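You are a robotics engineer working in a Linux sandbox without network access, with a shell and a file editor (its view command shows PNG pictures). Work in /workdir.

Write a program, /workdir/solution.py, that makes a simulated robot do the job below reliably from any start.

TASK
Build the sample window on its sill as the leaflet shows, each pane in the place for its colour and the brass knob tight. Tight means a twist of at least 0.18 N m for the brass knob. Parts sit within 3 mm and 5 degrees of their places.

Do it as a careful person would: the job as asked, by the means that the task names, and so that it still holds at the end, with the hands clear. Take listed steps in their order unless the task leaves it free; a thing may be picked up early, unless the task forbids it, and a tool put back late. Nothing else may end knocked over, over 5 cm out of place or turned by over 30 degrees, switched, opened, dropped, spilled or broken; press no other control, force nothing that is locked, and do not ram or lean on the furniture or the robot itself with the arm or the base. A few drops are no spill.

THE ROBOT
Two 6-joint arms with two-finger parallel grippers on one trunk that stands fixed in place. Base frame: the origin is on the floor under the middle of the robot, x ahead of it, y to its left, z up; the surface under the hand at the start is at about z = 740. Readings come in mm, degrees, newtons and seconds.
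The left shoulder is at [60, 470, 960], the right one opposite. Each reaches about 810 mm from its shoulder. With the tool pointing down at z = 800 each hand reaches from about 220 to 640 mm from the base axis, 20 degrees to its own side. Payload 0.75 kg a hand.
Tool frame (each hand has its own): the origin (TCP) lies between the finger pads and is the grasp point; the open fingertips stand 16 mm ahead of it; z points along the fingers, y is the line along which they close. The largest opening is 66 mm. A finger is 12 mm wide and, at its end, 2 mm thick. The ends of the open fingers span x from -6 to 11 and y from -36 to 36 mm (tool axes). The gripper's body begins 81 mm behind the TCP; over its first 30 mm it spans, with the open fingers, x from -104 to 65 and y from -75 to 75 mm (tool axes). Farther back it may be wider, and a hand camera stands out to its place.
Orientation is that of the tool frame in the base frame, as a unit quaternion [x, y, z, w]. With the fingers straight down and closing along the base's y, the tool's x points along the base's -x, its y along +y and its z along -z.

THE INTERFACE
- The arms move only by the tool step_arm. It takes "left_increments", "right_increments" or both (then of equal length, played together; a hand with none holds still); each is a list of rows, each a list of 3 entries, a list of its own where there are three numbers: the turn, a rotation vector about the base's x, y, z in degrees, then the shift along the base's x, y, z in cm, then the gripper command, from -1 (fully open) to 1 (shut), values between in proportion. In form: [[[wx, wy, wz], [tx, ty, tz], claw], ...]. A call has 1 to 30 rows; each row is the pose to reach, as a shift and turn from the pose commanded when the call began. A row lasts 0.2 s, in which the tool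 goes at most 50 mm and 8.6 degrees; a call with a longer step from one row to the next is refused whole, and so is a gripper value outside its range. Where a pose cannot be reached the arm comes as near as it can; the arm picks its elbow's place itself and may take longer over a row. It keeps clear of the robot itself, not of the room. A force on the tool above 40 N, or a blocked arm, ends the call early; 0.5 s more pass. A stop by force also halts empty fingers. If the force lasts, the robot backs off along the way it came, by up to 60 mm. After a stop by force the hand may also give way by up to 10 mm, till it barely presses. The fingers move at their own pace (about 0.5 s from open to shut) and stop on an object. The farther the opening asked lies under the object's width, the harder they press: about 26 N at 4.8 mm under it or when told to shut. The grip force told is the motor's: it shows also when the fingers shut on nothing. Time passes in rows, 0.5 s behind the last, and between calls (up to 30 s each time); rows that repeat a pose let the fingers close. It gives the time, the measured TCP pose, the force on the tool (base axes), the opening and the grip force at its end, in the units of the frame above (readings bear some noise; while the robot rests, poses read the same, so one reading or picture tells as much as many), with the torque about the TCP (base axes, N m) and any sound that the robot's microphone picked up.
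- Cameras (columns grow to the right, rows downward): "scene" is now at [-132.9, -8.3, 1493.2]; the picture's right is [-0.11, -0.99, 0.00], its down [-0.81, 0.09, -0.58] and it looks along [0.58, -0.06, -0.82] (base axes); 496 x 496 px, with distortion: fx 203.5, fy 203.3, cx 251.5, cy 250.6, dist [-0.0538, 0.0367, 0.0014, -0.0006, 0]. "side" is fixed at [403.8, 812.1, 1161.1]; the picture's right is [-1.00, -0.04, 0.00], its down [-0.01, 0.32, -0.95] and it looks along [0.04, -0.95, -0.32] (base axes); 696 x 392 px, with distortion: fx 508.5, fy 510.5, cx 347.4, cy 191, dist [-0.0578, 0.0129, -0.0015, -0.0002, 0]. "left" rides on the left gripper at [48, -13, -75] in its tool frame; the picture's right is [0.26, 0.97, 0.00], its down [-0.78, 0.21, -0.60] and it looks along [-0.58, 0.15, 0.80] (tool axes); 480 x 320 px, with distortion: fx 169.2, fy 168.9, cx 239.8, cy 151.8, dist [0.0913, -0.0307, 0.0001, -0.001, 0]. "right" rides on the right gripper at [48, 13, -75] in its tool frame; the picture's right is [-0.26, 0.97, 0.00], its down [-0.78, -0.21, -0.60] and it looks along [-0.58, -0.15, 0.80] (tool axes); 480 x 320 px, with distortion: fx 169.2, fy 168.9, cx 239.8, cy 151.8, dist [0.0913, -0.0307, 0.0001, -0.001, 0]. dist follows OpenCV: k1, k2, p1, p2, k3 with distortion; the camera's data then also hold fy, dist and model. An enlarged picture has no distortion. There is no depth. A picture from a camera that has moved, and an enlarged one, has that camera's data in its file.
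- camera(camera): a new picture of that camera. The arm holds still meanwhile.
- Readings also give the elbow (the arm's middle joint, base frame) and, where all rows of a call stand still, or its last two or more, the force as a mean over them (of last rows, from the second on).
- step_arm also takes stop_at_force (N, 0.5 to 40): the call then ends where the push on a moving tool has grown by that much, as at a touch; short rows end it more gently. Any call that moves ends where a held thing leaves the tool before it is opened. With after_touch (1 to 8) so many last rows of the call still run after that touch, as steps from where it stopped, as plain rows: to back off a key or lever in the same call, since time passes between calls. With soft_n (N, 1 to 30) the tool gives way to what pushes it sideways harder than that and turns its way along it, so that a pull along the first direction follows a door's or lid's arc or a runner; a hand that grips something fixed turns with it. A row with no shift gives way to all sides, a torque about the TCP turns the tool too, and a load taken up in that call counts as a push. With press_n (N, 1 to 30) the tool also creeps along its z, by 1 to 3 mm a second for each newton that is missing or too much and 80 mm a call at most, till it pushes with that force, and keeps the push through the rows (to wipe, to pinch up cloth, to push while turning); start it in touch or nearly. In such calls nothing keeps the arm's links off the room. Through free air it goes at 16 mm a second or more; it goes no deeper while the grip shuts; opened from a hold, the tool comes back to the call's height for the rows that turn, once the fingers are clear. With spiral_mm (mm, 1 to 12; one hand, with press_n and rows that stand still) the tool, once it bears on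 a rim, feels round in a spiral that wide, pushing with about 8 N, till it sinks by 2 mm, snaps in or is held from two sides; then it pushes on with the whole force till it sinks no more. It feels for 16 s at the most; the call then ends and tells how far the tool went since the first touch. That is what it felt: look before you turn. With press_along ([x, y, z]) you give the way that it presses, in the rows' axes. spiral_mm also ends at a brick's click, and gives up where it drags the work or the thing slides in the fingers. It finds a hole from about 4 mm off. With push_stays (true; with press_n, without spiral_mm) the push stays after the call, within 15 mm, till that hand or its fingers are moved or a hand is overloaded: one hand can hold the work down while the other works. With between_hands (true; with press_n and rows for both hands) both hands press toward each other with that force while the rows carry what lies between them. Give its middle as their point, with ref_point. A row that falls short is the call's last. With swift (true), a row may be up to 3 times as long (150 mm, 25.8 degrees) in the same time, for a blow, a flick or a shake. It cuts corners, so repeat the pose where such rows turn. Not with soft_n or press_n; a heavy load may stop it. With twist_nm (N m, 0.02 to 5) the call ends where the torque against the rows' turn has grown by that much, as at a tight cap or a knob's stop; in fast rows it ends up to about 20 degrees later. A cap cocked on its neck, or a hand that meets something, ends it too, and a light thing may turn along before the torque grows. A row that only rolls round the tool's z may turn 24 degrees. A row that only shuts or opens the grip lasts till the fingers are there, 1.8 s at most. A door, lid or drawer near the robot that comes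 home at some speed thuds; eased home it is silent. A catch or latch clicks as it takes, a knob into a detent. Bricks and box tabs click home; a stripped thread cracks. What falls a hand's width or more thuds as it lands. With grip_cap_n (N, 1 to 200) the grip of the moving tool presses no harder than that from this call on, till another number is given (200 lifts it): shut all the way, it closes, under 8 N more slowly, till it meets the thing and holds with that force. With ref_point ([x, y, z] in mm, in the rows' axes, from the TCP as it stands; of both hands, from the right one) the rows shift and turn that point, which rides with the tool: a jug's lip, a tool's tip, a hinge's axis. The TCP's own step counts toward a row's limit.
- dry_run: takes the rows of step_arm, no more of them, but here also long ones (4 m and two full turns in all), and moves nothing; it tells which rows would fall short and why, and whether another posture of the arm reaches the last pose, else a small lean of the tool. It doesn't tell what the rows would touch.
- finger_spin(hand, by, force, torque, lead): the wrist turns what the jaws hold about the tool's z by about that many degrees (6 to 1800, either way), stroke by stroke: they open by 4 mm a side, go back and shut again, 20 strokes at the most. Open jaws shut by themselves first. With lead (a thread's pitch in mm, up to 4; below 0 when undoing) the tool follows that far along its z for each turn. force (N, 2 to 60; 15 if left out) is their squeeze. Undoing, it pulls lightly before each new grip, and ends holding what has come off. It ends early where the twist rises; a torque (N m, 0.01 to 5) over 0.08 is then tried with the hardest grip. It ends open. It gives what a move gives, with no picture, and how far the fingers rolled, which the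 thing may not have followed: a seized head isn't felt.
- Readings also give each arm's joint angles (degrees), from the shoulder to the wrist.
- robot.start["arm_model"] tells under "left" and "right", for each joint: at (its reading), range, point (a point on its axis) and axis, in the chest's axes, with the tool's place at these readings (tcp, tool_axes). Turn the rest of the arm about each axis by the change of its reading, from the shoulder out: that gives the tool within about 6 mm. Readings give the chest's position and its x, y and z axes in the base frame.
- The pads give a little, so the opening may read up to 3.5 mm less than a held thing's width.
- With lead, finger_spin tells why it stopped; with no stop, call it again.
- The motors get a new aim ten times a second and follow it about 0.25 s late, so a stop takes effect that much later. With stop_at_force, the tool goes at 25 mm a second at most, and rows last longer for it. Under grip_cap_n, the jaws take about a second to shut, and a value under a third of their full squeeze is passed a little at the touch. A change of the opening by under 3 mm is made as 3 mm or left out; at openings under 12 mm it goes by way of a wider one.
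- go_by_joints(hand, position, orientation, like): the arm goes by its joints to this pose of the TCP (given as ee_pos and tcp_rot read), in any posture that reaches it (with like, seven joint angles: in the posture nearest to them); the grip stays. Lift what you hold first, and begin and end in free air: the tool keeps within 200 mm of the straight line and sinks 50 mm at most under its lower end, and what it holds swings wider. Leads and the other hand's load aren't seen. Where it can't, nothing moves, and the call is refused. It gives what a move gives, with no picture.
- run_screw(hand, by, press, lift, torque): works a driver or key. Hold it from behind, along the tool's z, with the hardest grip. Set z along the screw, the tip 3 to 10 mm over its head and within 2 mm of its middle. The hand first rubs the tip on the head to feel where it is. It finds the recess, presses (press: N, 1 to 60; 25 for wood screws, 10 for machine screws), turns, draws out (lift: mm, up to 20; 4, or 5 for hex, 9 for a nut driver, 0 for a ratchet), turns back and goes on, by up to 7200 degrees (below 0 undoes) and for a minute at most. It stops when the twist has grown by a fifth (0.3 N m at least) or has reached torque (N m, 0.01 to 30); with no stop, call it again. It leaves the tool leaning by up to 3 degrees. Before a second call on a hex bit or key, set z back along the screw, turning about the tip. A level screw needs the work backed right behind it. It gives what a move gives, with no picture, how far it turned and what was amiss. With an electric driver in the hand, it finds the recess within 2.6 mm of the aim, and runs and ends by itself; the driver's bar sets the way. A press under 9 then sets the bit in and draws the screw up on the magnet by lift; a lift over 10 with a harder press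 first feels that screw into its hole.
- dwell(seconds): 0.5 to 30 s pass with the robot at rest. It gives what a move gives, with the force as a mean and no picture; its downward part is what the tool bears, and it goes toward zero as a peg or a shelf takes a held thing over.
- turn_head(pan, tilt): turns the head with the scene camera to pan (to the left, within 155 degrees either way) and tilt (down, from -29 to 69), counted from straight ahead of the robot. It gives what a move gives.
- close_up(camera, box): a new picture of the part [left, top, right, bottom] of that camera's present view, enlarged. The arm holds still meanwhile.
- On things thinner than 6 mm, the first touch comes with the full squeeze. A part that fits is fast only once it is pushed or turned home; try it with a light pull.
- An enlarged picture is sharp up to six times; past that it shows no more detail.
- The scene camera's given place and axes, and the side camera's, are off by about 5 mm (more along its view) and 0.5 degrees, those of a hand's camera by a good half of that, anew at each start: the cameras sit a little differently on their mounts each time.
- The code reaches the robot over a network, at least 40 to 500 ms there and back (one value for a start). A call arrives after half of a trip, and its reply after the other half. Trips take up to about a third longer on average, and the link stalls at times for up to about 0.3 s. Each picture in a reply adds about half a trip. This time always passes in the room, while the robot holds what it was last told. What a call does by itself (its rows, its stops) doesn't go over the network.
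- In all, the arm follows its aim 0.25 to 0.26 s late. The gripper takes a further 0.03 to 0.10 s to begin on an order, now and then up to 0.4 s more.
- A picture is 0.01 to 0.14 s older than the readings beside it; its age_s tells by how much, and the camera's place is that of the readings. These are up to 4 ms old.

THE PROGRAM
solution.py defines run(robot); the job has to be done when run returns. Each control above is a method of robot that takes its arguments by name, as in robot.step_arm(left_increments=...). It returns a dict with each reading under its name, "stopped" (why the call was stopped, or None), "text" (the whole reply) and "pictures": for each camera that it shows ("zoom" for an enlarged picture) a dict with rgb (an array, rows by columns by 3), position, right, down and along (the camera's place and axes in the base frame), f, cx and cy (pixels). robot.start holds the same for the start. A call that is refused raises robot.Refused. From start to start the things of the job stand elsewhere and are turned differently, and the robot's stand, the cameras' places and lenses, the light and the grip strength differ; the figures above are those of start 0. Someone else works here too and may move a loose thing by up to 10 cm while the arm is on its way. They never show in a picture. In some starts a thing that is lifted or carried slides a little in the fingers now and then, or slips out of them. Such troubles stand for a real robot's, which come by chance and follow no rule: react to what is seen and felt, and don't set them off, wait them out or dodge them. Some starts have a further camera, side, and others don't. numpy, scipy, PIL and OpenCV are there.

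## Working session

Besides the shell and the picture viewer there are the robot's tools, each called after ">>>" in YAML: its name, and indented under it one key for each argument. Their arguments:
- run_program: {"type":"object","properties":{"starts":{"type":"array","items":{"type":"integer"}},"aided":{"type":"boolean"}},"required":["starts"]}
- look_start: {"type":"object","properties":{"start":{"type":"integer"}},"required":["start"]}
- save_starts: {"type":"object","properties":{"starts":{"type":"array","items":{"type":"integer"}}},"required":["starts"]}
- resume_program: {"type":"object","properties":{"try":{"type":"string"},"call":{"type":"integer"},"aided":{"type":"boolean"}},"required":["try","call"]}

Start 0 reads:
clock: 0.0
left_ee_pos: [395.7, 211.7, 1010.2]
left_tcp_rot: [0.0, 1.0, 0.004, -0.005]
left_contact_force: [-0.6, 0.6, 0.0]
left_moment: [0.0, -0.03, 0.03]
left_grip_width: 66.1
left_gripper_force: 0.0
left_joint angles: [37.6, 13.4, 0.0, 81.9, 0.0, 85.5, 37.6]
left_elbow: [160.9, 391.9, 1237.8]
right_ee_pos: [313.7, -164.0, 1063.1]
right_tcp_rot: [-0.001, 1.0, -0.005, -0.003]
right_contact_force: [-0.4, 0.9, 0.3]
right_moment: [0.0, 0.02, -0.05]
right_grip_width: 66.1
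right_gripper_force: 0.0
right_joint angles: [50.4, 7.9, 0.0, 79.4, -0.1, 93.4, 50.3]
right_elbow: [124.1, -392.9, 1248.9]
chest position: [0.1, 0.2, 960.1]
chest axes: [[1.0, -0.0002, 0.0], [0.0002, 1.0, 0.0], [0.0, 0.0, 1.0]]
head pan, tilt: [-6.4, 54.6]
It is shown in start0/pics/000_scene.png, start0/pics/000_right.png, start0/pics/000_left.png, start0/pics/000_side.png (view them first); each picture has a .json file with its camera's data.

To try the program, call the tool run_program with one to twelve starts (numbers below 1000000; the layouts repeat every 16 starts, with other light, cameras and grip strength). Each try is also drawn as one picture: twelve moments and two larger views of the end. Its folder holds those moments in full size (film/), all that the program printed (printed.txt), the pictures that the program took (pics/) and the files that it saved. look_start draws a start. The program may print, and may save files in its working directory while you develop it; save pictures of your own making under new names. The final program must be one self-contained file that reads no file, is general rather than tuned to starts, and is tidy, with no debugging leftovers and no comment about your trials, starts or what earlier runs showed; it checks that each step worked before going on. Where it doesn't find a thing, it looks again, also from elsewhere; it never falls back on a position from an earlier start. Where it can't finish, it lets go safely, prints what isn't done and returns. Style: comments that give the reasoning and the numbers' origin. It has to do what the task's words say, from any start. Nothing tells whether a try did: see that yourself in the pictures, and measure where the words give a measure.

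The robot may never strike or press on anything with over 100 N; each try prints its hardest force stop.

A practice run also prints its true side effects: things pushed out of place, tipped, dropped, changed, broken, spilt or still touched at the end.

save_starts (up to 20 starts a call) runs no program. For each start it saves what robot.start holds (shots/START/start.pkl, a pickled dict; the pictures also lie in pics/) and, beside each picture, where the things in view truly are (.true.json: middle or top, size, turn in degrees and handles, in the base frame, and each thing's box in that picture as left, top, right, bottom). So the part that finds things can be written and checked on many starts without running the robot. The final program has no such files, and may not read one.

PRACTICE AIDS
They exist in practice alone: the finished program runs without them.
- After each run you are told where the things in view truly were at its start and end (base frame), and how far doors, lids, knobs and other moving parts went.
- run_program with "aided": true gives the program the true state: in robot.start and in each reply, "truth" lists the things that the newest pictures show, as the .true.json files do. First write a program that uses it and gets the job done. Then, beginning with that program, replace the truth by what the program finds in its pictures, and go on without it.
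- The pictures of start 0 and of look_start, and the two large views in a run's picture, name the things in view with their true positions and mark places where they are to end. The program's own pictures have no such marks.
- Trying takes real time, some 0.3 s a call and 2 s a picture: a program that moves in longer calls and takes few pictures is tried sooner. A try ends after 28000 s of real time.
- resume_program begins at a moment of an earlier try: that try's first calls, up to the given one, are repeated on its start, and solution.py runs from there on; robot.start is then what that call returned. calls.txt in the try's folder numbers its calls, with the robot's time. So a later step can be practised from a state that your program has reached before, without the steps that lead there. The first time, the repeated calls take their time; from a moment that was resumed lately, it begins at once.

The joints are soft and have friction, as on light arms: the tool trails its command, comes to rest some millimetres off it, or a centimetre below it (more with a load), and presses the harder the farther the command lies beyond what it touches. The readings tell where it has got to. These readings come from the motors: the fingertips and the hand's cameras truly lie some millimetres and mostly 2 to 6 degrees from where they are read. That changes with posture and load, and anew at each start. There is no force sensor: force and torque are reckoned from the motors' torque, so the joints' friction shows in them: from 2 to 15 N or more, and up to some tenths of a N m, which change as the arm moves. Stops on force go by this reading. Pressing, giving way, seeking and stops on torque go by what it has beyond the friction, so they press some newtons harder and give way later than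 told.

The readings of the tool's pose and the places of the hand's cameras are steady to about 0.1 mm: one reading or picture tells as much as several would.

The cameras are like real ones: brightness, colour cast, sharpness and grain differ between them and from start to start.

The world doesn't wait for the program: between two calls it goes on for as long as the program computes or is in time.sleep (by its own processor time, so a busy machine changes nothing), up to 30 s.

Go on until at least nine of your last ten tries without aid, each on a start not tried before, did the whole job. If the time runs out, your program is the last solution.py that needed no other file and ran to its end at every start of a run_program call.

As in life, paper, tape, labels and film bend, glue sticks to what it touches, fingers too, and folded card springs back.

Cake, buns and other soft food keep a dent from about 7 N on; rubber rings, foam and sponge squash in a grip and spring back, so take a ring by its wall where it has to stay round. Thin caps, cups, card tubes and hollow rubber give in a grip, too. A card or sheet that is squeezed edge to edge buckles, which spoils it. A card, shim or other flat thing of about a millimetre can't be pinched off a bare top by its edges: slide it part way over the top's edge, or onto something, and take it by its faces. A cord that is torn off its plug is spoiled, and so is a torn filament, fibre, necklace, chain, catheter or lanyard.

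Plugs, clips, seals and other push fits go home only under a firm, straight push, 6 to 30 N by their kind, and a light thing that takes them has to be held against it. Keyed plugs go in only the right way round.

```bash
cd /workdir; ls -laR . | head -60; nproc; free -g; python3 -V; cat start0/pics/*.json
```

```text
.:
total 16
drwxr-xr-x  4 agent agent 4096 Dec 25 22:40 .
drwxr-xr-x 22 root  root  4096 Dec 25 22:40 ..
drwxr-xr-x  2 agent agent 4096 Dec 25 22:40 pics
drwxr-xr-x  3 agent agent 4096 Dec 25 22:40 start0

./pics:
total 8
drwxr-xr-x 2 agent agent 4096 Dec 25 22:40 .
drwxr-xr-x 4 agent agent 4096 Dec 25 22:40 ..

./start0:
total 12
drwxr-xr-x 3 agent agent 4096 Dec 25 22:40 .
drwxr-xr-x 4 agent agent 4096 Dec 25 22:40 ..
drwxr-xr-x 2 agent agent 4096 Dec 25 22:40 pics

./start0/pics:
total 1336
drwxr-xr-x 2 agent agent   4096 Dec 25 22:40 .
drwxr-xr-x 3 agent agent   4096 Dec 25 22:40 ..
-rw-r--r-- 1 agent agent    273 Jan  1  1970 000_left.json
-rw-r--r-- 1 agent agent 224721 Jan  1  1970 000_left.png
-rw-r--r-- 1 agent agent    273 Jan  1  1970 000_right.json
-rw-r--r-- 1 agent agent 264198 Jan  1  1970 000_right.png
-rw-r--r-- 1 agent agent    276 Jan  1  1970 000_scene.json
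-rw-r--r-- 1 agent agent 390927 Jan  1  1970 000_scene.png
-rw-r--r-- 1 agent agent    273 Jan  1  1970 000_side.json
-rw-r--r-- 1 agent agent 457261 Jan  1  1970 000_side.png
2
               total        used        free      shared  buff/cache   available
Mem:               3           0           3           0           0           3
Swap:              0           0           0
Python 3.13.15
{"position": [348.1, 198.0, 1085.4], "right": [-0.2558, 0.9667, 0.011], "down": [0.7821, 0.2002, 0.5901], "along": [0.5682, 0.1594, -0.8072], "f": 169.2, "cx": 239.8, "cy": 151.8, "fy": 168.9, "dist": [0.0913, -0.0307, 0.0001, -0.001, 0], "model": "radial", "age_s": 0.031}{"position": [265.6, -151.0, 1138.1], "right": [0.255, 0.9668, -0.0125], "down": [0.78, -0.198, 0.5937], "along": [0.5714, -0.1612, -0.8046], "f": 169.2, "cx": 239.8, "cy": 151.8, "fy": 168.9, "dist": [0.0913, -0.0307, 0.0001, -0.001, 0], "model": "radial", "age_s": 0.021}{"position": [-132.9, -8.3, 1493.2], "right": [-0.1113, -0.9938, 0.0], "down": [-0.8101, 0.0908, -0.5792], "along": [0.5756, -0.0645, -0.8152], "f": 203.5, "cx": 251.5, "cy": 250.6, "fy": 203.3, "dist": [-0.0538, 0.0367, 0.0014, -0.0006, 0], "model": "radial", "age_s": 0.032}{"position": [403.8, 812.1, 1161.1], "right": [-0.999, -0.0436, 0.0], "down": [-0.014, 0.32, -0.9473], "along": [0.0413, -0.9464, -0.3203], "f": 508.5, "cx": 347.4, "cy": 191.0, "fy": 510.5, "dist": [-0.0578, 0.0129, -0.0015, -0.0002, 0], "model": "radial", "age_s": 0.078}
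```

View /workdir/start0/pics/000_scene.png

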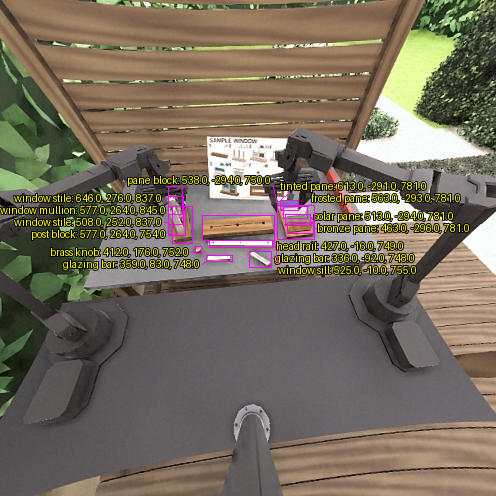

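View /workdir/start0/pics/000_right.png

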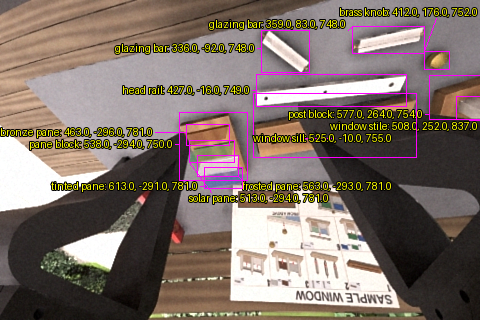

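View /workdir/start0/pics/000_left.png

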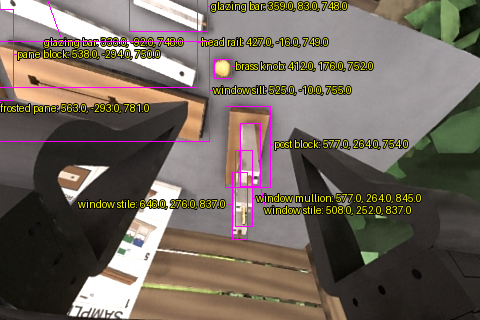

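View /workdir/start0/pics/000_side.png

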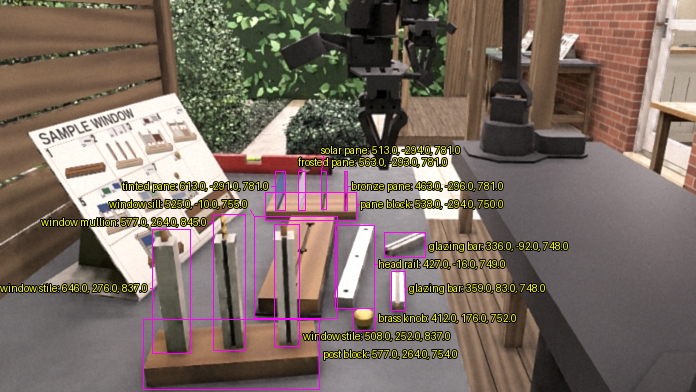

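>>> save_starts:
  starts: [0,1,2,3,4,5,6,7,8,9,10,11,12,13,14,15]

```text
shots/0: start.pkl, pics/000_scene.true.json, pics/000_right.true.json, pics/000_left.true.json, pics/000_side.true.json
shots/1: start.pkl, pics/000_scene.true.json, pics/000_right.true.json, pics/000_left.true.json, pics/000_side.true.json
shots/2: start.pkl, pics/000_scene.true.json, pics/000_right.true.json, pics/000_left.true.json, pics/000_side.true.json
shots/3: start.pkl, pics/000_scene.true.json, pics/000_right.true.json, pics/000_left.true.json, pics/000_side.true.json
shots/4: start.pkl, pics/000_scene.true.json, pics/000_right.true.json, pics/000_left.true.json, pics/000_side.true.json
shots/5: start.pkl, pics/000_scene.true.json, pics/000_right.true.json, pics/000_left.true.json, pics/000_side.true.json
shots/6: start.pkl, pics/000_scene.true.json, pics/000_right.true.json, pics/000_left.true.json, pics/000_side.true.json
shots/7: start.pkl, pics/000_scene.true.json, pics/000_right.true.json, pics/000_left.true.json, pics/000_side.true.json
shots/8: start.pkl, pics/000_scene.true.json, pics/000_right.true.json, pics/000_left.true.json, pics/000_side.true.json
shots/9: start.pkl, pics/000_scene.true.json, pics/000_right.true.json, pics/000_left.true.json, pics/000_side.true.json
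shots/10: start.pkl, pics/000_scene.true.json, pics/000_right.true.json, pics/000_left.true.json, pics/000_side.true.json
shots/11: start.pkl, pics/000_scene.true.json, pics/000_right.true.json, pics/000_left.true.json, pics/000_side.true.json
shots/12: start.pkl, pics/000_scene.true.json, pics/000_right.true.json, pics/000_left.true.json, pics/000_side.true.json
shots/13: start.pkl, pics/000_scene.true.json, pics/000_right.true.json, pics/000_left.true.json, pics/000_side.true.json
shots/14: start.pkl, pics/000_scene.true.json, pics/000_right.true.json, pics/000_left.true.json, pics/000_side.true.json
shots/15: start.pkl, pics/000_scene.true.json, pics/000_right.true.json, pics/000_left.true.json, pics/000_side.true.json
```

```bash
cd /workdir; ls -R shots/0; cat shots/0/pics/000_scene.true.json; echo; python3 -c "
import pickle
d=pickle.load(open('shots/0/start.pkl','rb'))
for k,v in d.items():
    if k=='pictures':
        for c,p in v.items(): print(c,{a:(b if a!='rgb' else b.shape) for a,b in p.items()})
    else: print(k,repr(v))
"
```

```text
shots/0:
pics
start.pkl

shots/0/pics:
000_left.json
000_left.png
000_left.true.json
000_right.json
000_right.png
000_right.true.json
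000_scene.json
000_scene.png
000_scene.true.json
000_side.json
000_side.png
000_side.true.json
{"time_s": 0.0, "things": [{"name": "window stile", "centre": [646.0, 276.0, 837.0], "size": [26.0, 24.0, 183.0], "yaw": -80.0, "tilt": 0, "foot_top_z": [746.0, 929.0], "box": [168, 186, 182, 214]}, {"name": "window mullion", "centre": [577.0, 264.0, 845.0], "size": [26.0, 24.0, 199.0], "yaw": -80.0, "tilt": 0, "foot_top_z": [746.0, 945.0], "box": [168, 196, 183, 224]}, {"name": "window stile", "centre": [508.0, 252.0, 837.0], "size": [26.0, 24.0, 183.0], "yaw": 100.0, "tilt": 0, "foot_top_z": [746.0, 929.0], "box": [168, 206, 185, 235]}, {"name": "frosted pane", "centre": [563.0, -293.0, 781.0], "size": [111.0, 5.0, 72.0], "yaw": -88.0, "tilt": 0, "foot_top_z": [745.0, 817.0], "box": [283, 206, 307, 218]}, {"name": "bronze pane", "centre": [463.0, -296.0, 781.0], "size": [111.0, 5.0, 72.0], "yaw": -88.0, "tilt": 0, "foot_top_z": [745.0, 817.0], "box": [287, 222, 313, 233]}, {"name": "tinted pane", "centre": [613.0, -291.0, 781.0], "size": [111.0, 5.0, 72.0], "yaw": -88.0, "tilt": 0, "foot_top_z": [745.0, 817.0], "box": [280, 200, 298, 210]}, {"name": "solar pane", "centre": [513.0, -294.0, 781.0], "size": [111.0, 5.0, 72.0], "yaw": -88.0, "tilt": 0, "foot_top_z": [745.0, 817.0], "box": [285, 214, 310, 225]}, {"name": "glazing bar", "centre": [359.0, 83.0, 748.0], "size": [111.0, 20.0, 16.0], "yaw": -92.0, "tilt": 0, "foot_top_z": [740.0, 756.0], "box": [206, 255, 232, 261]}, {"name": "glazing bar", "centre": [336.0, -92.0, 748.0], "size": [111.0, 20.0, 16.0], "yaw": -134.0, "tilt": 0, "foot_top_z": [740.0, 756.0], "box": [249, 251, 271, 267]}, {"name": "head rail", "centre": [427.0, -16.0, 749.0], "size": [290.0, 28.0, 18.0], "yaw": -96.0, "tilt": 0, "foot_top_z": [740.0, 758.0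], "box": [209, 240, 272, 247]}, {"name": "brass knob", "centre": [412.0, 176.0, 752.0], "size": [28.0, 28.0, 24.0], "yaw": 57.0, "tilt": 0, "foot_top_z": [740.0, 763.0], "box": [195, 246, 201, 253]}, {"name": "post block", "centre": [577.0, 264.0, 754.0], "size": [80.0, 210.0, 28.0], "yaw": -80.0, "tilt": 0, "foot_top_z": [740.0, 768.0], "box": [172, 206, 192, 243]}, {"name": "window sill", "centre": [525.0, -10.0, 755.0], "size": [340.0, 100.0, 30.0], "yaw": -90.0, "tilt": 0, "foot_top_z": [740.0, 770.0], "box": [202, 215, 274, 240]}, {"name": "pane block", "centre": [538.0, -294.0, 750.0], "size": [130.0, 200.0, 20.0], "yaw": -88.0, "tilt": 0, "foot_top_z": [740.0, 760.0], "box": [277, 205, 314, 239]}]}
stopped None
text 'clock: 0.0\nleft_ee_pos: [395.7, 211.7, 1010.2]\nleft_tcp_rot: [0.0, 1.0, 0.004, -0.005]\nleft_contact_force: [-0.6, 0.6, 0.0]\nleft_moment: [0.0, -0.03, 0.03]\nleft_grip_width: 66.1\nleft_gripper_force: 0.0\nleft_joint angles: [37.6, 13.4, 0.0, 81.9, 0.0, 85.5, 37.6]\nleft_elbow: [160.9, 391.9, 1237.8]\nright_ee_pos: [313.7, -164.0, 1063.1]\nright_tcp_rot: [-0.001, 1.0, -0.005, -0.003]\nright_contact_force: [-0.4, 0.9, 0.3]\nright_moment: [0.0, 0.02, -0.05]\nright_grip_width: 66.1\nright_gripper_force: 0.0\nright_joint angles: [50.4, 7.9, 0.0, 79.4, -0.1, 93.4, 50.3]\nright_elbow: [124.1, -392.9, 1248.9]\nchest position: [0.1, 0.2, 960.1]\nchest axes: [[1.0, -0.0002, 0.0], [0.0002, 1.0, 0.0], [0.0, 0.0, 1.0]]\nhead pan, tilt: [-6.4, 54.6]'
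clock 0.0
left_ee_pos [395.7, 211.7, 1010.2]
left_tcp_rot [0.0, 1.0, 0.004, -0.005]
left_contact_force [-0.6, 0.6, 0.0]
left_moment [0.0, -0.03, 0.03]
left_grip_width 66.1
left_gripper_force 0.0
left_joint angles [37.6, 13.4, 0.0, 81.9, 0.0, 85.5, 37.6]
left_elbow [160.9, 391.9, 1237.8]
right_ee_pos [313.7, -164.0, 1063.1]
right_tcp_rot [-0.001, 1.0, -0.005, -0.003]
right_contact_force [-0.4, 0.9, 0.3]
right_moment [0.0, 0.02, -0.05]
right_grip_width 66.1
right_gripper_force 0.0
right_joint angles [50.4, 7.9, 0.0, 79.4, -0.1, 93.4, 50.3]
right_elbow [124.1, -392.9, 1248.9]
chest position [0.1, 0.2, 960.1]
chest axes [[1.0, -0.0002, 0.0], [0.0002, 1.0, 0.0], [0.0, 0.0, 1.0]]
head pan, tilt [-6.4, 54.6]
scene {'position': array([-132.9,   -8.3, 1493.2]), 'right': array([-0.1113, -0.9938,  0.    ]), 'down': array([-0.8101,  0.0908, -0.5792]), 'along': array([ 0.5756, -0.0645, -0.8152]), 'f': 203.5, 'cx': 251.5, 'cy': 250.6, 'fy': 203.3, 'dist': array([-0.0538,  0.0367,  0.0014, -0.0006,  0.    ]), 'model': 'radial', 'age_s': 0.032, 'rgb': (496, 496, 3)}
right {'position': array([ 265.6, -151. , 1138.1]), 'right': array([ 0.255 ,  0.9668, -0.0125]), 'down': array([ 0.78  , -0.198 ,  0.5937]), 'along': array([ 0.5714, -0.1612, -0.8046]), 'f': 169.2, 'cx': 239.8, 'cy': 151.8, 'fy': 168.9, 'dist': array([ 0.0913, -0.0307,  0.0001, -0.001 ,  0.    ]), 'model': 'radial', 'age_s': 0.021, 'rgb': (320, 480, 3)}
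left {'position': array([ 348.1,  198. , 1085.4]), 'right': array([-0.2558,  0.9667,  0.011 ]), 'down': array([0.7821, 0.2002, 0.5901]), 'along': array([ 0.5682,  0.1594, -0.8072]), 'f': 169.2, 'cx': 239.8, 'cy': 151.8, 'fy': 168.9, 'dist': array([ 0.0913, -0.0307,  0.0001, -0.001 ,  0.    ]), 'model': 'radial', 'age_s': 0.031, 'rgb': (320, 480, 3)}
side {'position': array([ 403.8,  812.1, 1161.1]), 'right': array([-0.999 , -0.0436,  0.    ]), 'down': array([-0.014 ,  0.32  , -0.9473]), 'along': array([ 0.0413, -0.9464, -0.3203]), 'f': 508.5, 'cx': 347.4, 'cy': 191.0, 'fy': 510.5, 'dist': array([-0.0578,  0.0129, -0.0015, -0.0002,  0.    ]), 'model': 'radial', 'age_s': 0.078, 'rgb': (392, 696, 3)}
arm_model {'left': {'at': [37.6, 13.43, 0.0, 81.93, -0.04, 85.45, 37.58], 'range': [[-175.0, 175.0], [-104.0, 70.0], [0.0, 0.0], [2.0, 178.0], [-175.0, 175.0], [-105.0, 126.0], [-175.0, 175.0]], 'point': [[60.0, 470.0, -48.0], [60.0, 470.0, 0.0], [60.0, 470.0, 0.0], [161.1, 392.1, 278.0], [318.9, 270.6, 259.3], [397.7, 209.9, 249.9], [396.6, 210.9, 145.2]], 'axis': [[0.0, 0.0, -1.0], [0.6102, 0.7923, 0.0], [0.0, 0.0, 0.0], [0.6102, 0.7923, 0.0], [-0.7888, 0.6075, 0.0935], [0.6102, 0.7922, 0.0008], [0.0108, -0.0093, 0.9999]], 'slides': [False, False, False, False, False, False, False], 'tcp': [395.7, 211.8, 50.2], 'tool_axes': [[-1.0, -0.0004, 0.01], [-0.0003, 1.0, 0.0093], [-0.01, 0.0093, -0.9999]]}, 'right': {'at': [50.39, 7.92, 0.0, 79.4, -0.08, 93.39, 50.25], 'range': [[-175.0, 175.0], [-104.0, 70.0], [0.0, 0.0], [2.0, 178.0], [-175.0, 175.0], [-105.0, 126.0], [-175.0, 175.0]], 'point': [[60.0, -470.0, -48.1], [60.0, -470.0, 0.0], [60.0, -470.0, 0.0], [124.0, -392.7, 288.9], [251.3, -238.8, 298.3], [315.0, -161.9, 303.0], [314.3, -163.0, 198.2]], 'axis': [[0.0, 0.0, 1.0], [-0.7704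, 0.6376, 0.0], [0.0, 0.0, 0.0], [-0.7704, 0.6376, 0.0], [0.6369, 0.7695, 0.0467], [-0.7703, 0.6377, -0.0013], [-0.0069, -0.0104, -0.9999]], 'slides': [False, False, False, False, False, False, False], 'tcp': [313.7, -163.9, 103.2], 'tool_axes': [[-1.0, -0.0015, 0.0061], [-0.0015, 0.9999, -0.0104], [-0.0061, -0.0104, -0.9999]]}}
```

```bash
cd /workdir; python3 -c "
import json,pickle,glob
for s in range(16):
    d=pickle.load(open(f'shots/{s}/start.pkl','rb'))
    print('== start',s, 'L',d['left_ee_pos'],'R',d['right_ee_pos'],'chest',d['chest position'],d['chest axes'][0], 'head',d['head pan, tilt'], 'scene',d['scene']['position'],d['scene']['f'],d['scene']['rgb'].shape,'side' in d and d['side']['position'], d['left']['f'],d['left']['rgb'].shape)
    th={}
    for f in glob.glob(f'shots/{s}/pics/*.true.json'):
        for t in json.load(open(f))['things']:
            th[(t['name'],tuple(t['centre']))]=t
    for k in sorted(th):
        t=th[k]; print('   ',t['name'],t['centre'],t['size'],t['yaw'],t['tilt'],t['foot_top_z'], {a:b for a,b in t.items() if a not in ('name','centre','size','yaw','tilt','foot_top_z','box')})
"
```

```text
Traceback (most recent call last):
  File "<string>", line 5, in <module>
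    print('== start',s, 'L',d['left_ee_pos'],'R',d['right_ee_pos'],'chest',d['chest position'],d['chest axes'][0], 'head',d['head pan, tilt'], 'scene',d['scene']['position'],d['scene']['f'],d['scene']['rgb'].shape,'side' in d and d['side']['position'], d['left']['f'],d['left']['rgb'].shape)
                                                                                                                                                       ~^^^^^^^^^
KeyError: 'scene'
```

```bash
cd /workdir; python3 -c "
from PIL import Image
for cam,sz in (('scene',(496,496)),('side',(522,294))):
    W=Image.new('RGB',(sz[0]*4,sz[1]*4))
    for s in range(16):
        im=Image.open(f'shots/{s}/pics/000_{cam}.png').resize(sz)
        W.paste(im,((s%4)*sz[0],(s//4)*sz[1]))
    W.save(f'/tmp/{cam}.png')
"
```

```text
(no output)
```

```bash
cd /workdir; python3 -c "
import json,pickle,glob
for s in range(16):
    d=pickle.load(open(f'shots/{s}/start.pkl','rb')); p=d['pictures']
    print('== start',s, 'L',d['left_ee_pos'],'R',d['right_ee_pos'],'chest',d['chest position'],d['chest axes'][0], 'head',d['head pan, tilt'], 'scene',p['scene']['position'],p['scene']['f'],p['scene']['rgb'].shape,'side' in p and p['side']['position'], p['left']['f'],p['left']['rgb'].shape)
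    th={}
    for f in glob.glob(f'shots/{s}/pics/*.true.json'):
        for t in json.load(open(f))['things']:
            th[(t['name'],tuple(t['centre']))]=t
    print('   '+'; '.join('%s %d %d %d y%d'%(th[k]['name'].replace('window ',''),*th[k]['centre'],th[k]['yaw']) for k in sorted(th)))
    print('   sizes',{th[k]['name'].replace('window ',''):[int(x) for x in th[k]['size']] for k in sorted(th) if 'pane' not in th[k]['name'] or 'block' in th[k]['name'] or 'solar' in th[k]['name']}) if s<4 else 0
"
```

```text
== start 0 L [395.7, 211.7, 1010.2] R [313.7, -164.0, 1063.1] chest [0.1, 0.2, 960.1] [1.0, -0.0002, 0.0] head [-6.4, 54.6] scene [-132.9   -8.3 1493.2] 203.5 (496, 496, 3) [ 403.8  812.1 1161.1] 169.2 (320, 480, 3)
   brass knob 412 176 752 y57; bronze pane 463 -296 781 y-88; frosted pane 563 -293 781 y-88; glazing bar 336 -92 748 y-134; glazing bar 359 83 748 y-92; head rail 427 -16 749 y-96; pane block 538 -294 750 y-88; post block 577 264 754 y-80; solar pane 513 -294 781 y-88; tinted pane 613 -291 781 y-88; mullion 577 264 845 y-80; sill 525 -10 755 y-90; stile 508 252 837 y100; stile 646 276 837 y-80
   sizes {'brass knob': [28, 28, 24], 'glazing bar': [111, 20, 16], 'head rail': [290, 28, 18], 'pane block': [130, 200, 20], 'post block': [80, 210, 28], 'solar pane': [111, 5, 72], 'mullion': [26, 24, 199], 'sill': [340, 100, 30], 'stile': [26, 24, 183]}
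== start 1 L [351.1, 42.7, 1020.8] R [352.0, -226.1, 1038.5] chest [-0.0, 0.1, 960.1] [1.0, -0.0002, 0.0] head [2.0, 52.8] scene [-130.6    2.7 1495.6] 204.5 (496, 496, 3) [  24.5 -824.3 1167.8] 169.2 (320, 480, 3)
   brass knob 287 2 752 y103; bronze pane 454 -334 781 y-90; frosted pane 554 -334 781 y-90; glazing bar 294 -259 748 y122; glazing bar 340 367 748 y-174; head rail 381 -78 749 y-86; leaflet 763 43 873 y-84; pane block 529 -334 750 y-90; post block 419 223 754 y-96; solar pane 504 -334 781 y-90; tinted pane 604 -333 781 y-90; mullion 419 223 845 y-96; sill 475 -60 755 y-90; stile 350 230 837 y84; stile 489 216 837 y-96
   sizes {'brass knob': [28, 28, 24], 'glazing bar': [111, 20, 16], 'head rail': [290, 28, 18], 'leaflet': [420, 193, 265], 'pane block': [130, 200, 20], 'post block': [80, 210, 28], 'solar pane': [111, 5, 72], 'mullion': [26, 24, 199], 'sill': [340, 100, 30], 'stile': [26, 24, 183]}
== start 2 L [362.9, 209.1, 1001.4] R [345.8, -74.9, 1003.7] chest [0.0, -0.0, 960.0] [1.0, 0.0, 0.0] head [0.1, 47.0] scene [-1.2500e+02  1.0000e-01  1.5036e+03] 261.7 (496, 496, 3) [ 219.3  887.1 1076.8] 169.2 (320, 480, 3)
   brass knob 307 211 752 y-129; bronze pane 368 -252 781 y-93; frosted pane 468 -258 781 y-93; glazing bar 247 -49 748 y95; glazing bar 248 105 748 y88; head rail 339 7 749 y-84; leaflet 711 24 873 y-95; pane block 443 -257 750 y-93; post block 476 344 754 y-97; solar pane 418 -255 781 y-93; tinted pane 518 -261 781 y-93; mullion 476 344 845 y-97; sill 475 40 755 y-90; stile 407 353 837 y83; stile 546 335 837 y-97
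   sizes {'brass knob': [28, 28, 24], 'glazing bar': [111, 20, 16], 'head rail': [290, 28, 18], 'leaflet': [420, 193, 265], 'pane block': [130, 200, 20], 'post block': [80, 210, 28], 'solar pane': [111, 5, 72], 'mullion': [26, 24, 199], 'sill': [340, 100, 30], 'stile': [26, 24, 183]}
== start 3 L [351.9, 35.7, 970.3] R [371.8, -262.2, 1066.9] chest [-0.2, 0.1, 959.9] [1.0, 0.0, 0.0] head [-6.6, 56.3] scene [-134.8   -8.3 1491. ] 265.1 (496, 496, 3) [ 207.2  814.8 1076.8] 169.2 (320, 480, 3)
   brass knob 400 -264 752 y-63; bronze pane 442 -434 781 y-66; frosted pane 533 -392 781 y-66; glazing bar 299 -149 748 y-97; glazing bar 365 -93 748 y-94; head rail 418 -72 749 y-90; pane block 511 -403 750 y-66; post block 583 254 754 y-60; solar pane 488 -413 781 y-66; tinted pane 579 -372 781 y-66; mullion 583 254 845 y-60; sill 525 -60 755 y-90; stile 523 219 837 y120; stile 644 289 837 y-60
   sizes {'brass knob': [28, 28, 24], 'glazing bar': [111, 20, 16], 'head rail': [290, 28, 18], 'pane block': [130, 200, 20], 'post block': [80, 210, 28], 'solar pane': [111, 5, 72], 'mullion': [26, 24, 199], 'sill': [340, 100, 30], 'stile': [26, 24, 183]}
== start 4 L [331.2, 125.1, 1033.3] R [329.0, -131.6, 1013.6] chest [-0.0, -0.2, 959.9] [1.0, 0.0, 0.0] head [6.2, 59.2] scene [-138.     7.5 1487.5] 209.0 (496, 496, 3) [ 432.7 -812.1 1209.5] 169.2 (320, 480, 3)
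   brass knob 538 20 752 y44; bronze pane 341 -286 781 y-89; frosted pane 441 -285 781 y-89; glazing bar 315 415 748 y-7; glazing bar 362 -162 748 y180; head rail 300 27 749 y-93; leaflet 712 -64 873 y-78; pane block 416 -285 750 y-89; post block 427 298 754 y-82; solar pane 391 -286 781 y-89; tinted pane 491 -284 781 y-89; mullion 427 298 845 y-82; sill 425 40 755 y-90; stile 358 289 837 y98; stile 496 308 837 y-82
== start 5 L [374.9, 652.4, 1033.6] R [357.6, -216.4, 1012.0] chest [0.2, 0.2, 959.9] [1.0, -0.0002, 0.0] head [-7.2, 50.0] scene [-128.3  -10.  1499.5] 202.8 (496, 496, 3) [  37.5 1040.3 1166.9] 169.2 (320, 480, 3)
   brass knob 359 -22 752 y170; bronze pane 481 -368 781 y-123; frosted pane 564 -423 781 y-123; glazing bar 346 -315 748 y36; glazing bar 386 156 748 y-84; head rail 420 -93 749 y-85; pane block 543 -409 750 y-123; solar pane 523 -395 781 y-123; tinted pane 606 -450 781 y-123; mullion 567 198 845 y-108; sill 525 -60 755 y-90; stile 500 221 837 y72; stile 633 176 837 y-108
== start 6 L [325.7, 140.6, 1029.9] R [339.1, -100.6, 1002.4] chest [0.2, -0.1, 960.0] [1.0, 0.0, 0.0] head [8.4, 58.9] scene [-138.    10.2 1487.8] 235.9 (496, 496, 3) [ 137.8  912.5 1073. ] 169.2 (320, 480, 3)
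   brass knob 551 77 752 y95; bronze pane 299 -254 781 y-90; frosted pane 399 -254 781 y-90; glazing bar 229 68 748 y78; glazing bar 322 -133 748 y23; head rail 311 98 749 y-94; leaflet 722 168 873 y-102; pane block 374 -254 750 y-90; post block 395 352 754 y-72; solar pane 349 -254 781 y-90; tinted pane 449 -254 781 y-90; mullion 395 352 845 y-72; sill 425 90 755 y-90; stile 329 331 837 y108; stile 462 373 837 y-72
== start 7 L [287.9, 36.7, 1052.0] R [301.4, -185.9, 1087.2] chest [-0.1, -0.2, 960.0] [1.0, -0.0002, 0.0] head [-4.7, 56.1] scene [-134.3   -5.9 1491.3] 202.9 (496, 496, 3) [-131.6  419.  1253.1] 169.2 (320, 480, 3)
   brass knob 573 4 752 y-34; bronze pane 475 -436 781 y-72; frosted pane 570 -405 781 y-72; glazing bar 282 -97 748 y-77; glazing bar 582 -158 748 y-100; head rail 361 -74 749 y92; post block 503 176 754 y-73; solar pane 522 -420 781 y-72; tinted pane 617 -389 781 y-72; mullion 503 176 845 y-73; sill 475 -110 755 y-90; stile 436 155 837 y107; stile 569 196 837 y-73
== start 8 L [345.2, 79.9, 972.4] R [287.4, -753.0, 1017.3] chest [0.2, -0.0, 960.0] [1.0, -0.0002, 0.0] head [-8.3, 54.7] scene [-133.3  -10.8 1493.1] 219.3 (496, 496, 3) [ 131.7  778.7 1169.1] 169.2 (320, 480, 3)
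   brass knob 677 -184 752 y49; bronze pane 534 -336 781 y-97; frosted pane 634 -348 781 y-97; glazing bar 380 -116 748 y-102; glazing bar 401 106 748 y87; head rail 457 -20 749 y-94; post block 487 247 754 y-104; solar pane 584 -342 781 y-97; tinted pane 683 -354 781 y-97; mullion 487 247 845 y-104; sill 575 -60 755 y-90; stile 419 264 837 y76; stile 555 230 837 y-104
== start 9 L [405.1, 580.8, 988.5] R [345.0, -460.3, 1021.3] chest [-0.1, 0.2, 960.0] [1.0, 0.0, 0.0] head [-11.7, 46.9] scene [-126.6  -16.6 1503.8] 240.4 (496, 496, 3) [-672.4  746.9 1431.7] 169.2 (320, 480, 3)
   brass knob 392 -370 752 y35; bronze pane 531 -483 781 y-67; frosted pane 623 -443 781 y-67; glazing bar 438 -549 748 y-83; glazing bar 629 -88 748 y98; head rail 410 -112 749 y-99; pane block 600 -453 750 y-67; post block 436 206 754 y-103; solar pane 577 -463 781 y-67; tinted pane 669 -423 781 y-67; mullion 436 206 845 y-103; stile 368 222 837 y77; stile 505 191 837 y-103
== start 10 L [348.7, 61.3, 992.6] R [403.2, -302.3, 1008.5] chest [-0.0, -0.2, 960.0] [1.0, -0.0002, 0.0] head [-6.9, 49.5] scene [-127.8   -9.5 1500.2] 203.3 (496, 496, 3) [  -21.8 -1141.5  1430.1] 169.2 (320, 480, 3)
   brass knob 544 -69 752 y-143; bronze pane 344 -366 781 y-83; frosted pane 443 -353 781 y-83; glazing bar 272 -196 748 y-2; glazing bar 581 205 748 y-51; head rail 302 -6 749 y-86; leaflet 720 -94 873 y-91; pane block 418 -357 750 y-83; post block 327 303 754 y-67; solar pane 393 -360 781 y-83; spirit level 640 -580 766 y-2; tinted pane 493 -347 781 y-83; mullion 327 303 845 y-67; sill 425 -10 755 y-90; stile 263 276 837 y113; stile 392 329 837 y-67
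== start 11 L [411.2, 305.4, 1014.9] R [364.2, -664.6, 963.3] chest [0.1, 0.2, 960.1] [1.0, -0.0002, 0.0] head [7.0, 54.6] scene [-133.     9.1 1493.2] 225.1 (496, 496, 3) [ 319.2  919.9 1201.1] 169.2 (320, 480, 3)
   brass knob 636 255 752 y148; bronze pane 511 -206 781 y-80; frosted pane 610 -188 781 y-80; glazing bar 314 232 748 y114; glazing bar 400 -129 748 y0; head rail 416 110 749 y-98; post block 406 405 754 y-93; solar pane 560 -197 781 y-80; tinted pane 659 -180 781 y-80; mullion 406 405 845 y-93; sill 525 90 755 y-90; stile 337 408 837 y87; stile 476 401 837 y-93
== start 12 L [328.2, 715.2, 1042.5] R [325.7, -720.4, 1074.6] chest [-0.1, 0.1, 960.1] [1.0, 0.0, 0.0] head [0.5, 45.0] scene [-1.2320e+02  7.0000e-01  1.5065e+03] 214.6 (496, 496, 3) [  469.5 -1136.8  1326.4] 169.2 (320, 480, 3)
   brass knob 393 -22 752 y153; bronze pane 528 -301 781 y-57; frosted pane 612 -246 781 y-57; glazing bar 395 82 748 y143; glazing bar 397 -151 748 y24; head rail 480 85 749 y-92; solar pane 570 -274 781 y-57; tinted pane 654 -219 781 y-57; mullion 661 342 845 y-112; stile 596 368 837 y68; stile 726 315 837 y-112
== start 13 L [321.9, 148.1, 1008.0] R [399.1, -124.0, 971.9] chest [-0.3, 0.0, 960.0] [1.0, 0.0, 0.0] head [3.2, 46.8] scene [-124.9    4.6 1504. ] 248.0 (496, 496, 3) [  80.2  831.5 1149.9] 169.2 (320, 480, 3)
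   brass knob 326 410 752 y152; bronze pane 331 -328 781 y-65; frosted pane 422 -286 781 y-65; glazing bar 234 22 748 y-116; glazing bar 559 -126 748 y40; head rail 312 104 749 y94; pane block 399 -296 750 y-65; post block 503 328 754 y-93; solar pane 376 -307 781 y-65; tinted pane 467 -264 781 y-65; mullion 503 328 845 y-93; sill 425 40 755 y-90; stile 433 332 837 y87; stile 573 324 837 y-93
== start 14 L [267.7, 110.7, 1077.8] R [332.3, -122.6, 1045.1] chest [0.1, -0.2, 960.1] [1.0, 0.0, 0.0] head [8.9, 51.1] scene [-129.7   12.1 1497.9] 223.5 (496, 496, 3) [  43.2 1202.7 1354.2] 169.2 (320, 480, 3)
   brass knob 228 -188 752 y-137; bronze pane 401 -179 781 y-116; frosted pane 491 -222 781 y-116; glazing bar 310 -134 748 y-87; glazing bar 570 310 748 y-128; head rail 306 116 749 y-92; pane block 469 -211 750 y-116; post block 326 369 754 y-73; solar pane 446 -200 781 y-116; tinted pane 536 -243 781 y-116; mullion 326 369 845 y-73; sill 425 90 755 y-90; stile 259 348 837 y107; stile 393 390 837 y-73
== start 15 L [332.0, 123.7, 1012.8] R [385.0, -230.7, 1016.1] chest [-0.1, -0.1, 959.9] [1.0, -0.0002, 0.0] head [4.1, 43.3] scene [-122.     6.1 1509.1] 236.2 (496, 496, 3) [  271.2 -1176.9  1331. ] 169.2 (320, 480, 3)
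   brass knob 392 -44 752 y14; bronze pane 552 -337 781 y-80; frosted pane 651 -319 781 y-80; glazing bar 387 123 748 y-123; glazing bar 402 -252 748 y-72; head rail 464 -103 749 y91; pane block 626 -323 750 y-80; post block 583 312 754 y-74; solar pane 602 -328 781 y-80; tinted pane 700 -310 781 y-80; mullion 583 312 845 y-74; sill 575 -10 755 y-90; stile 516 293 837 y106; stile 651 331 837 y-74
```

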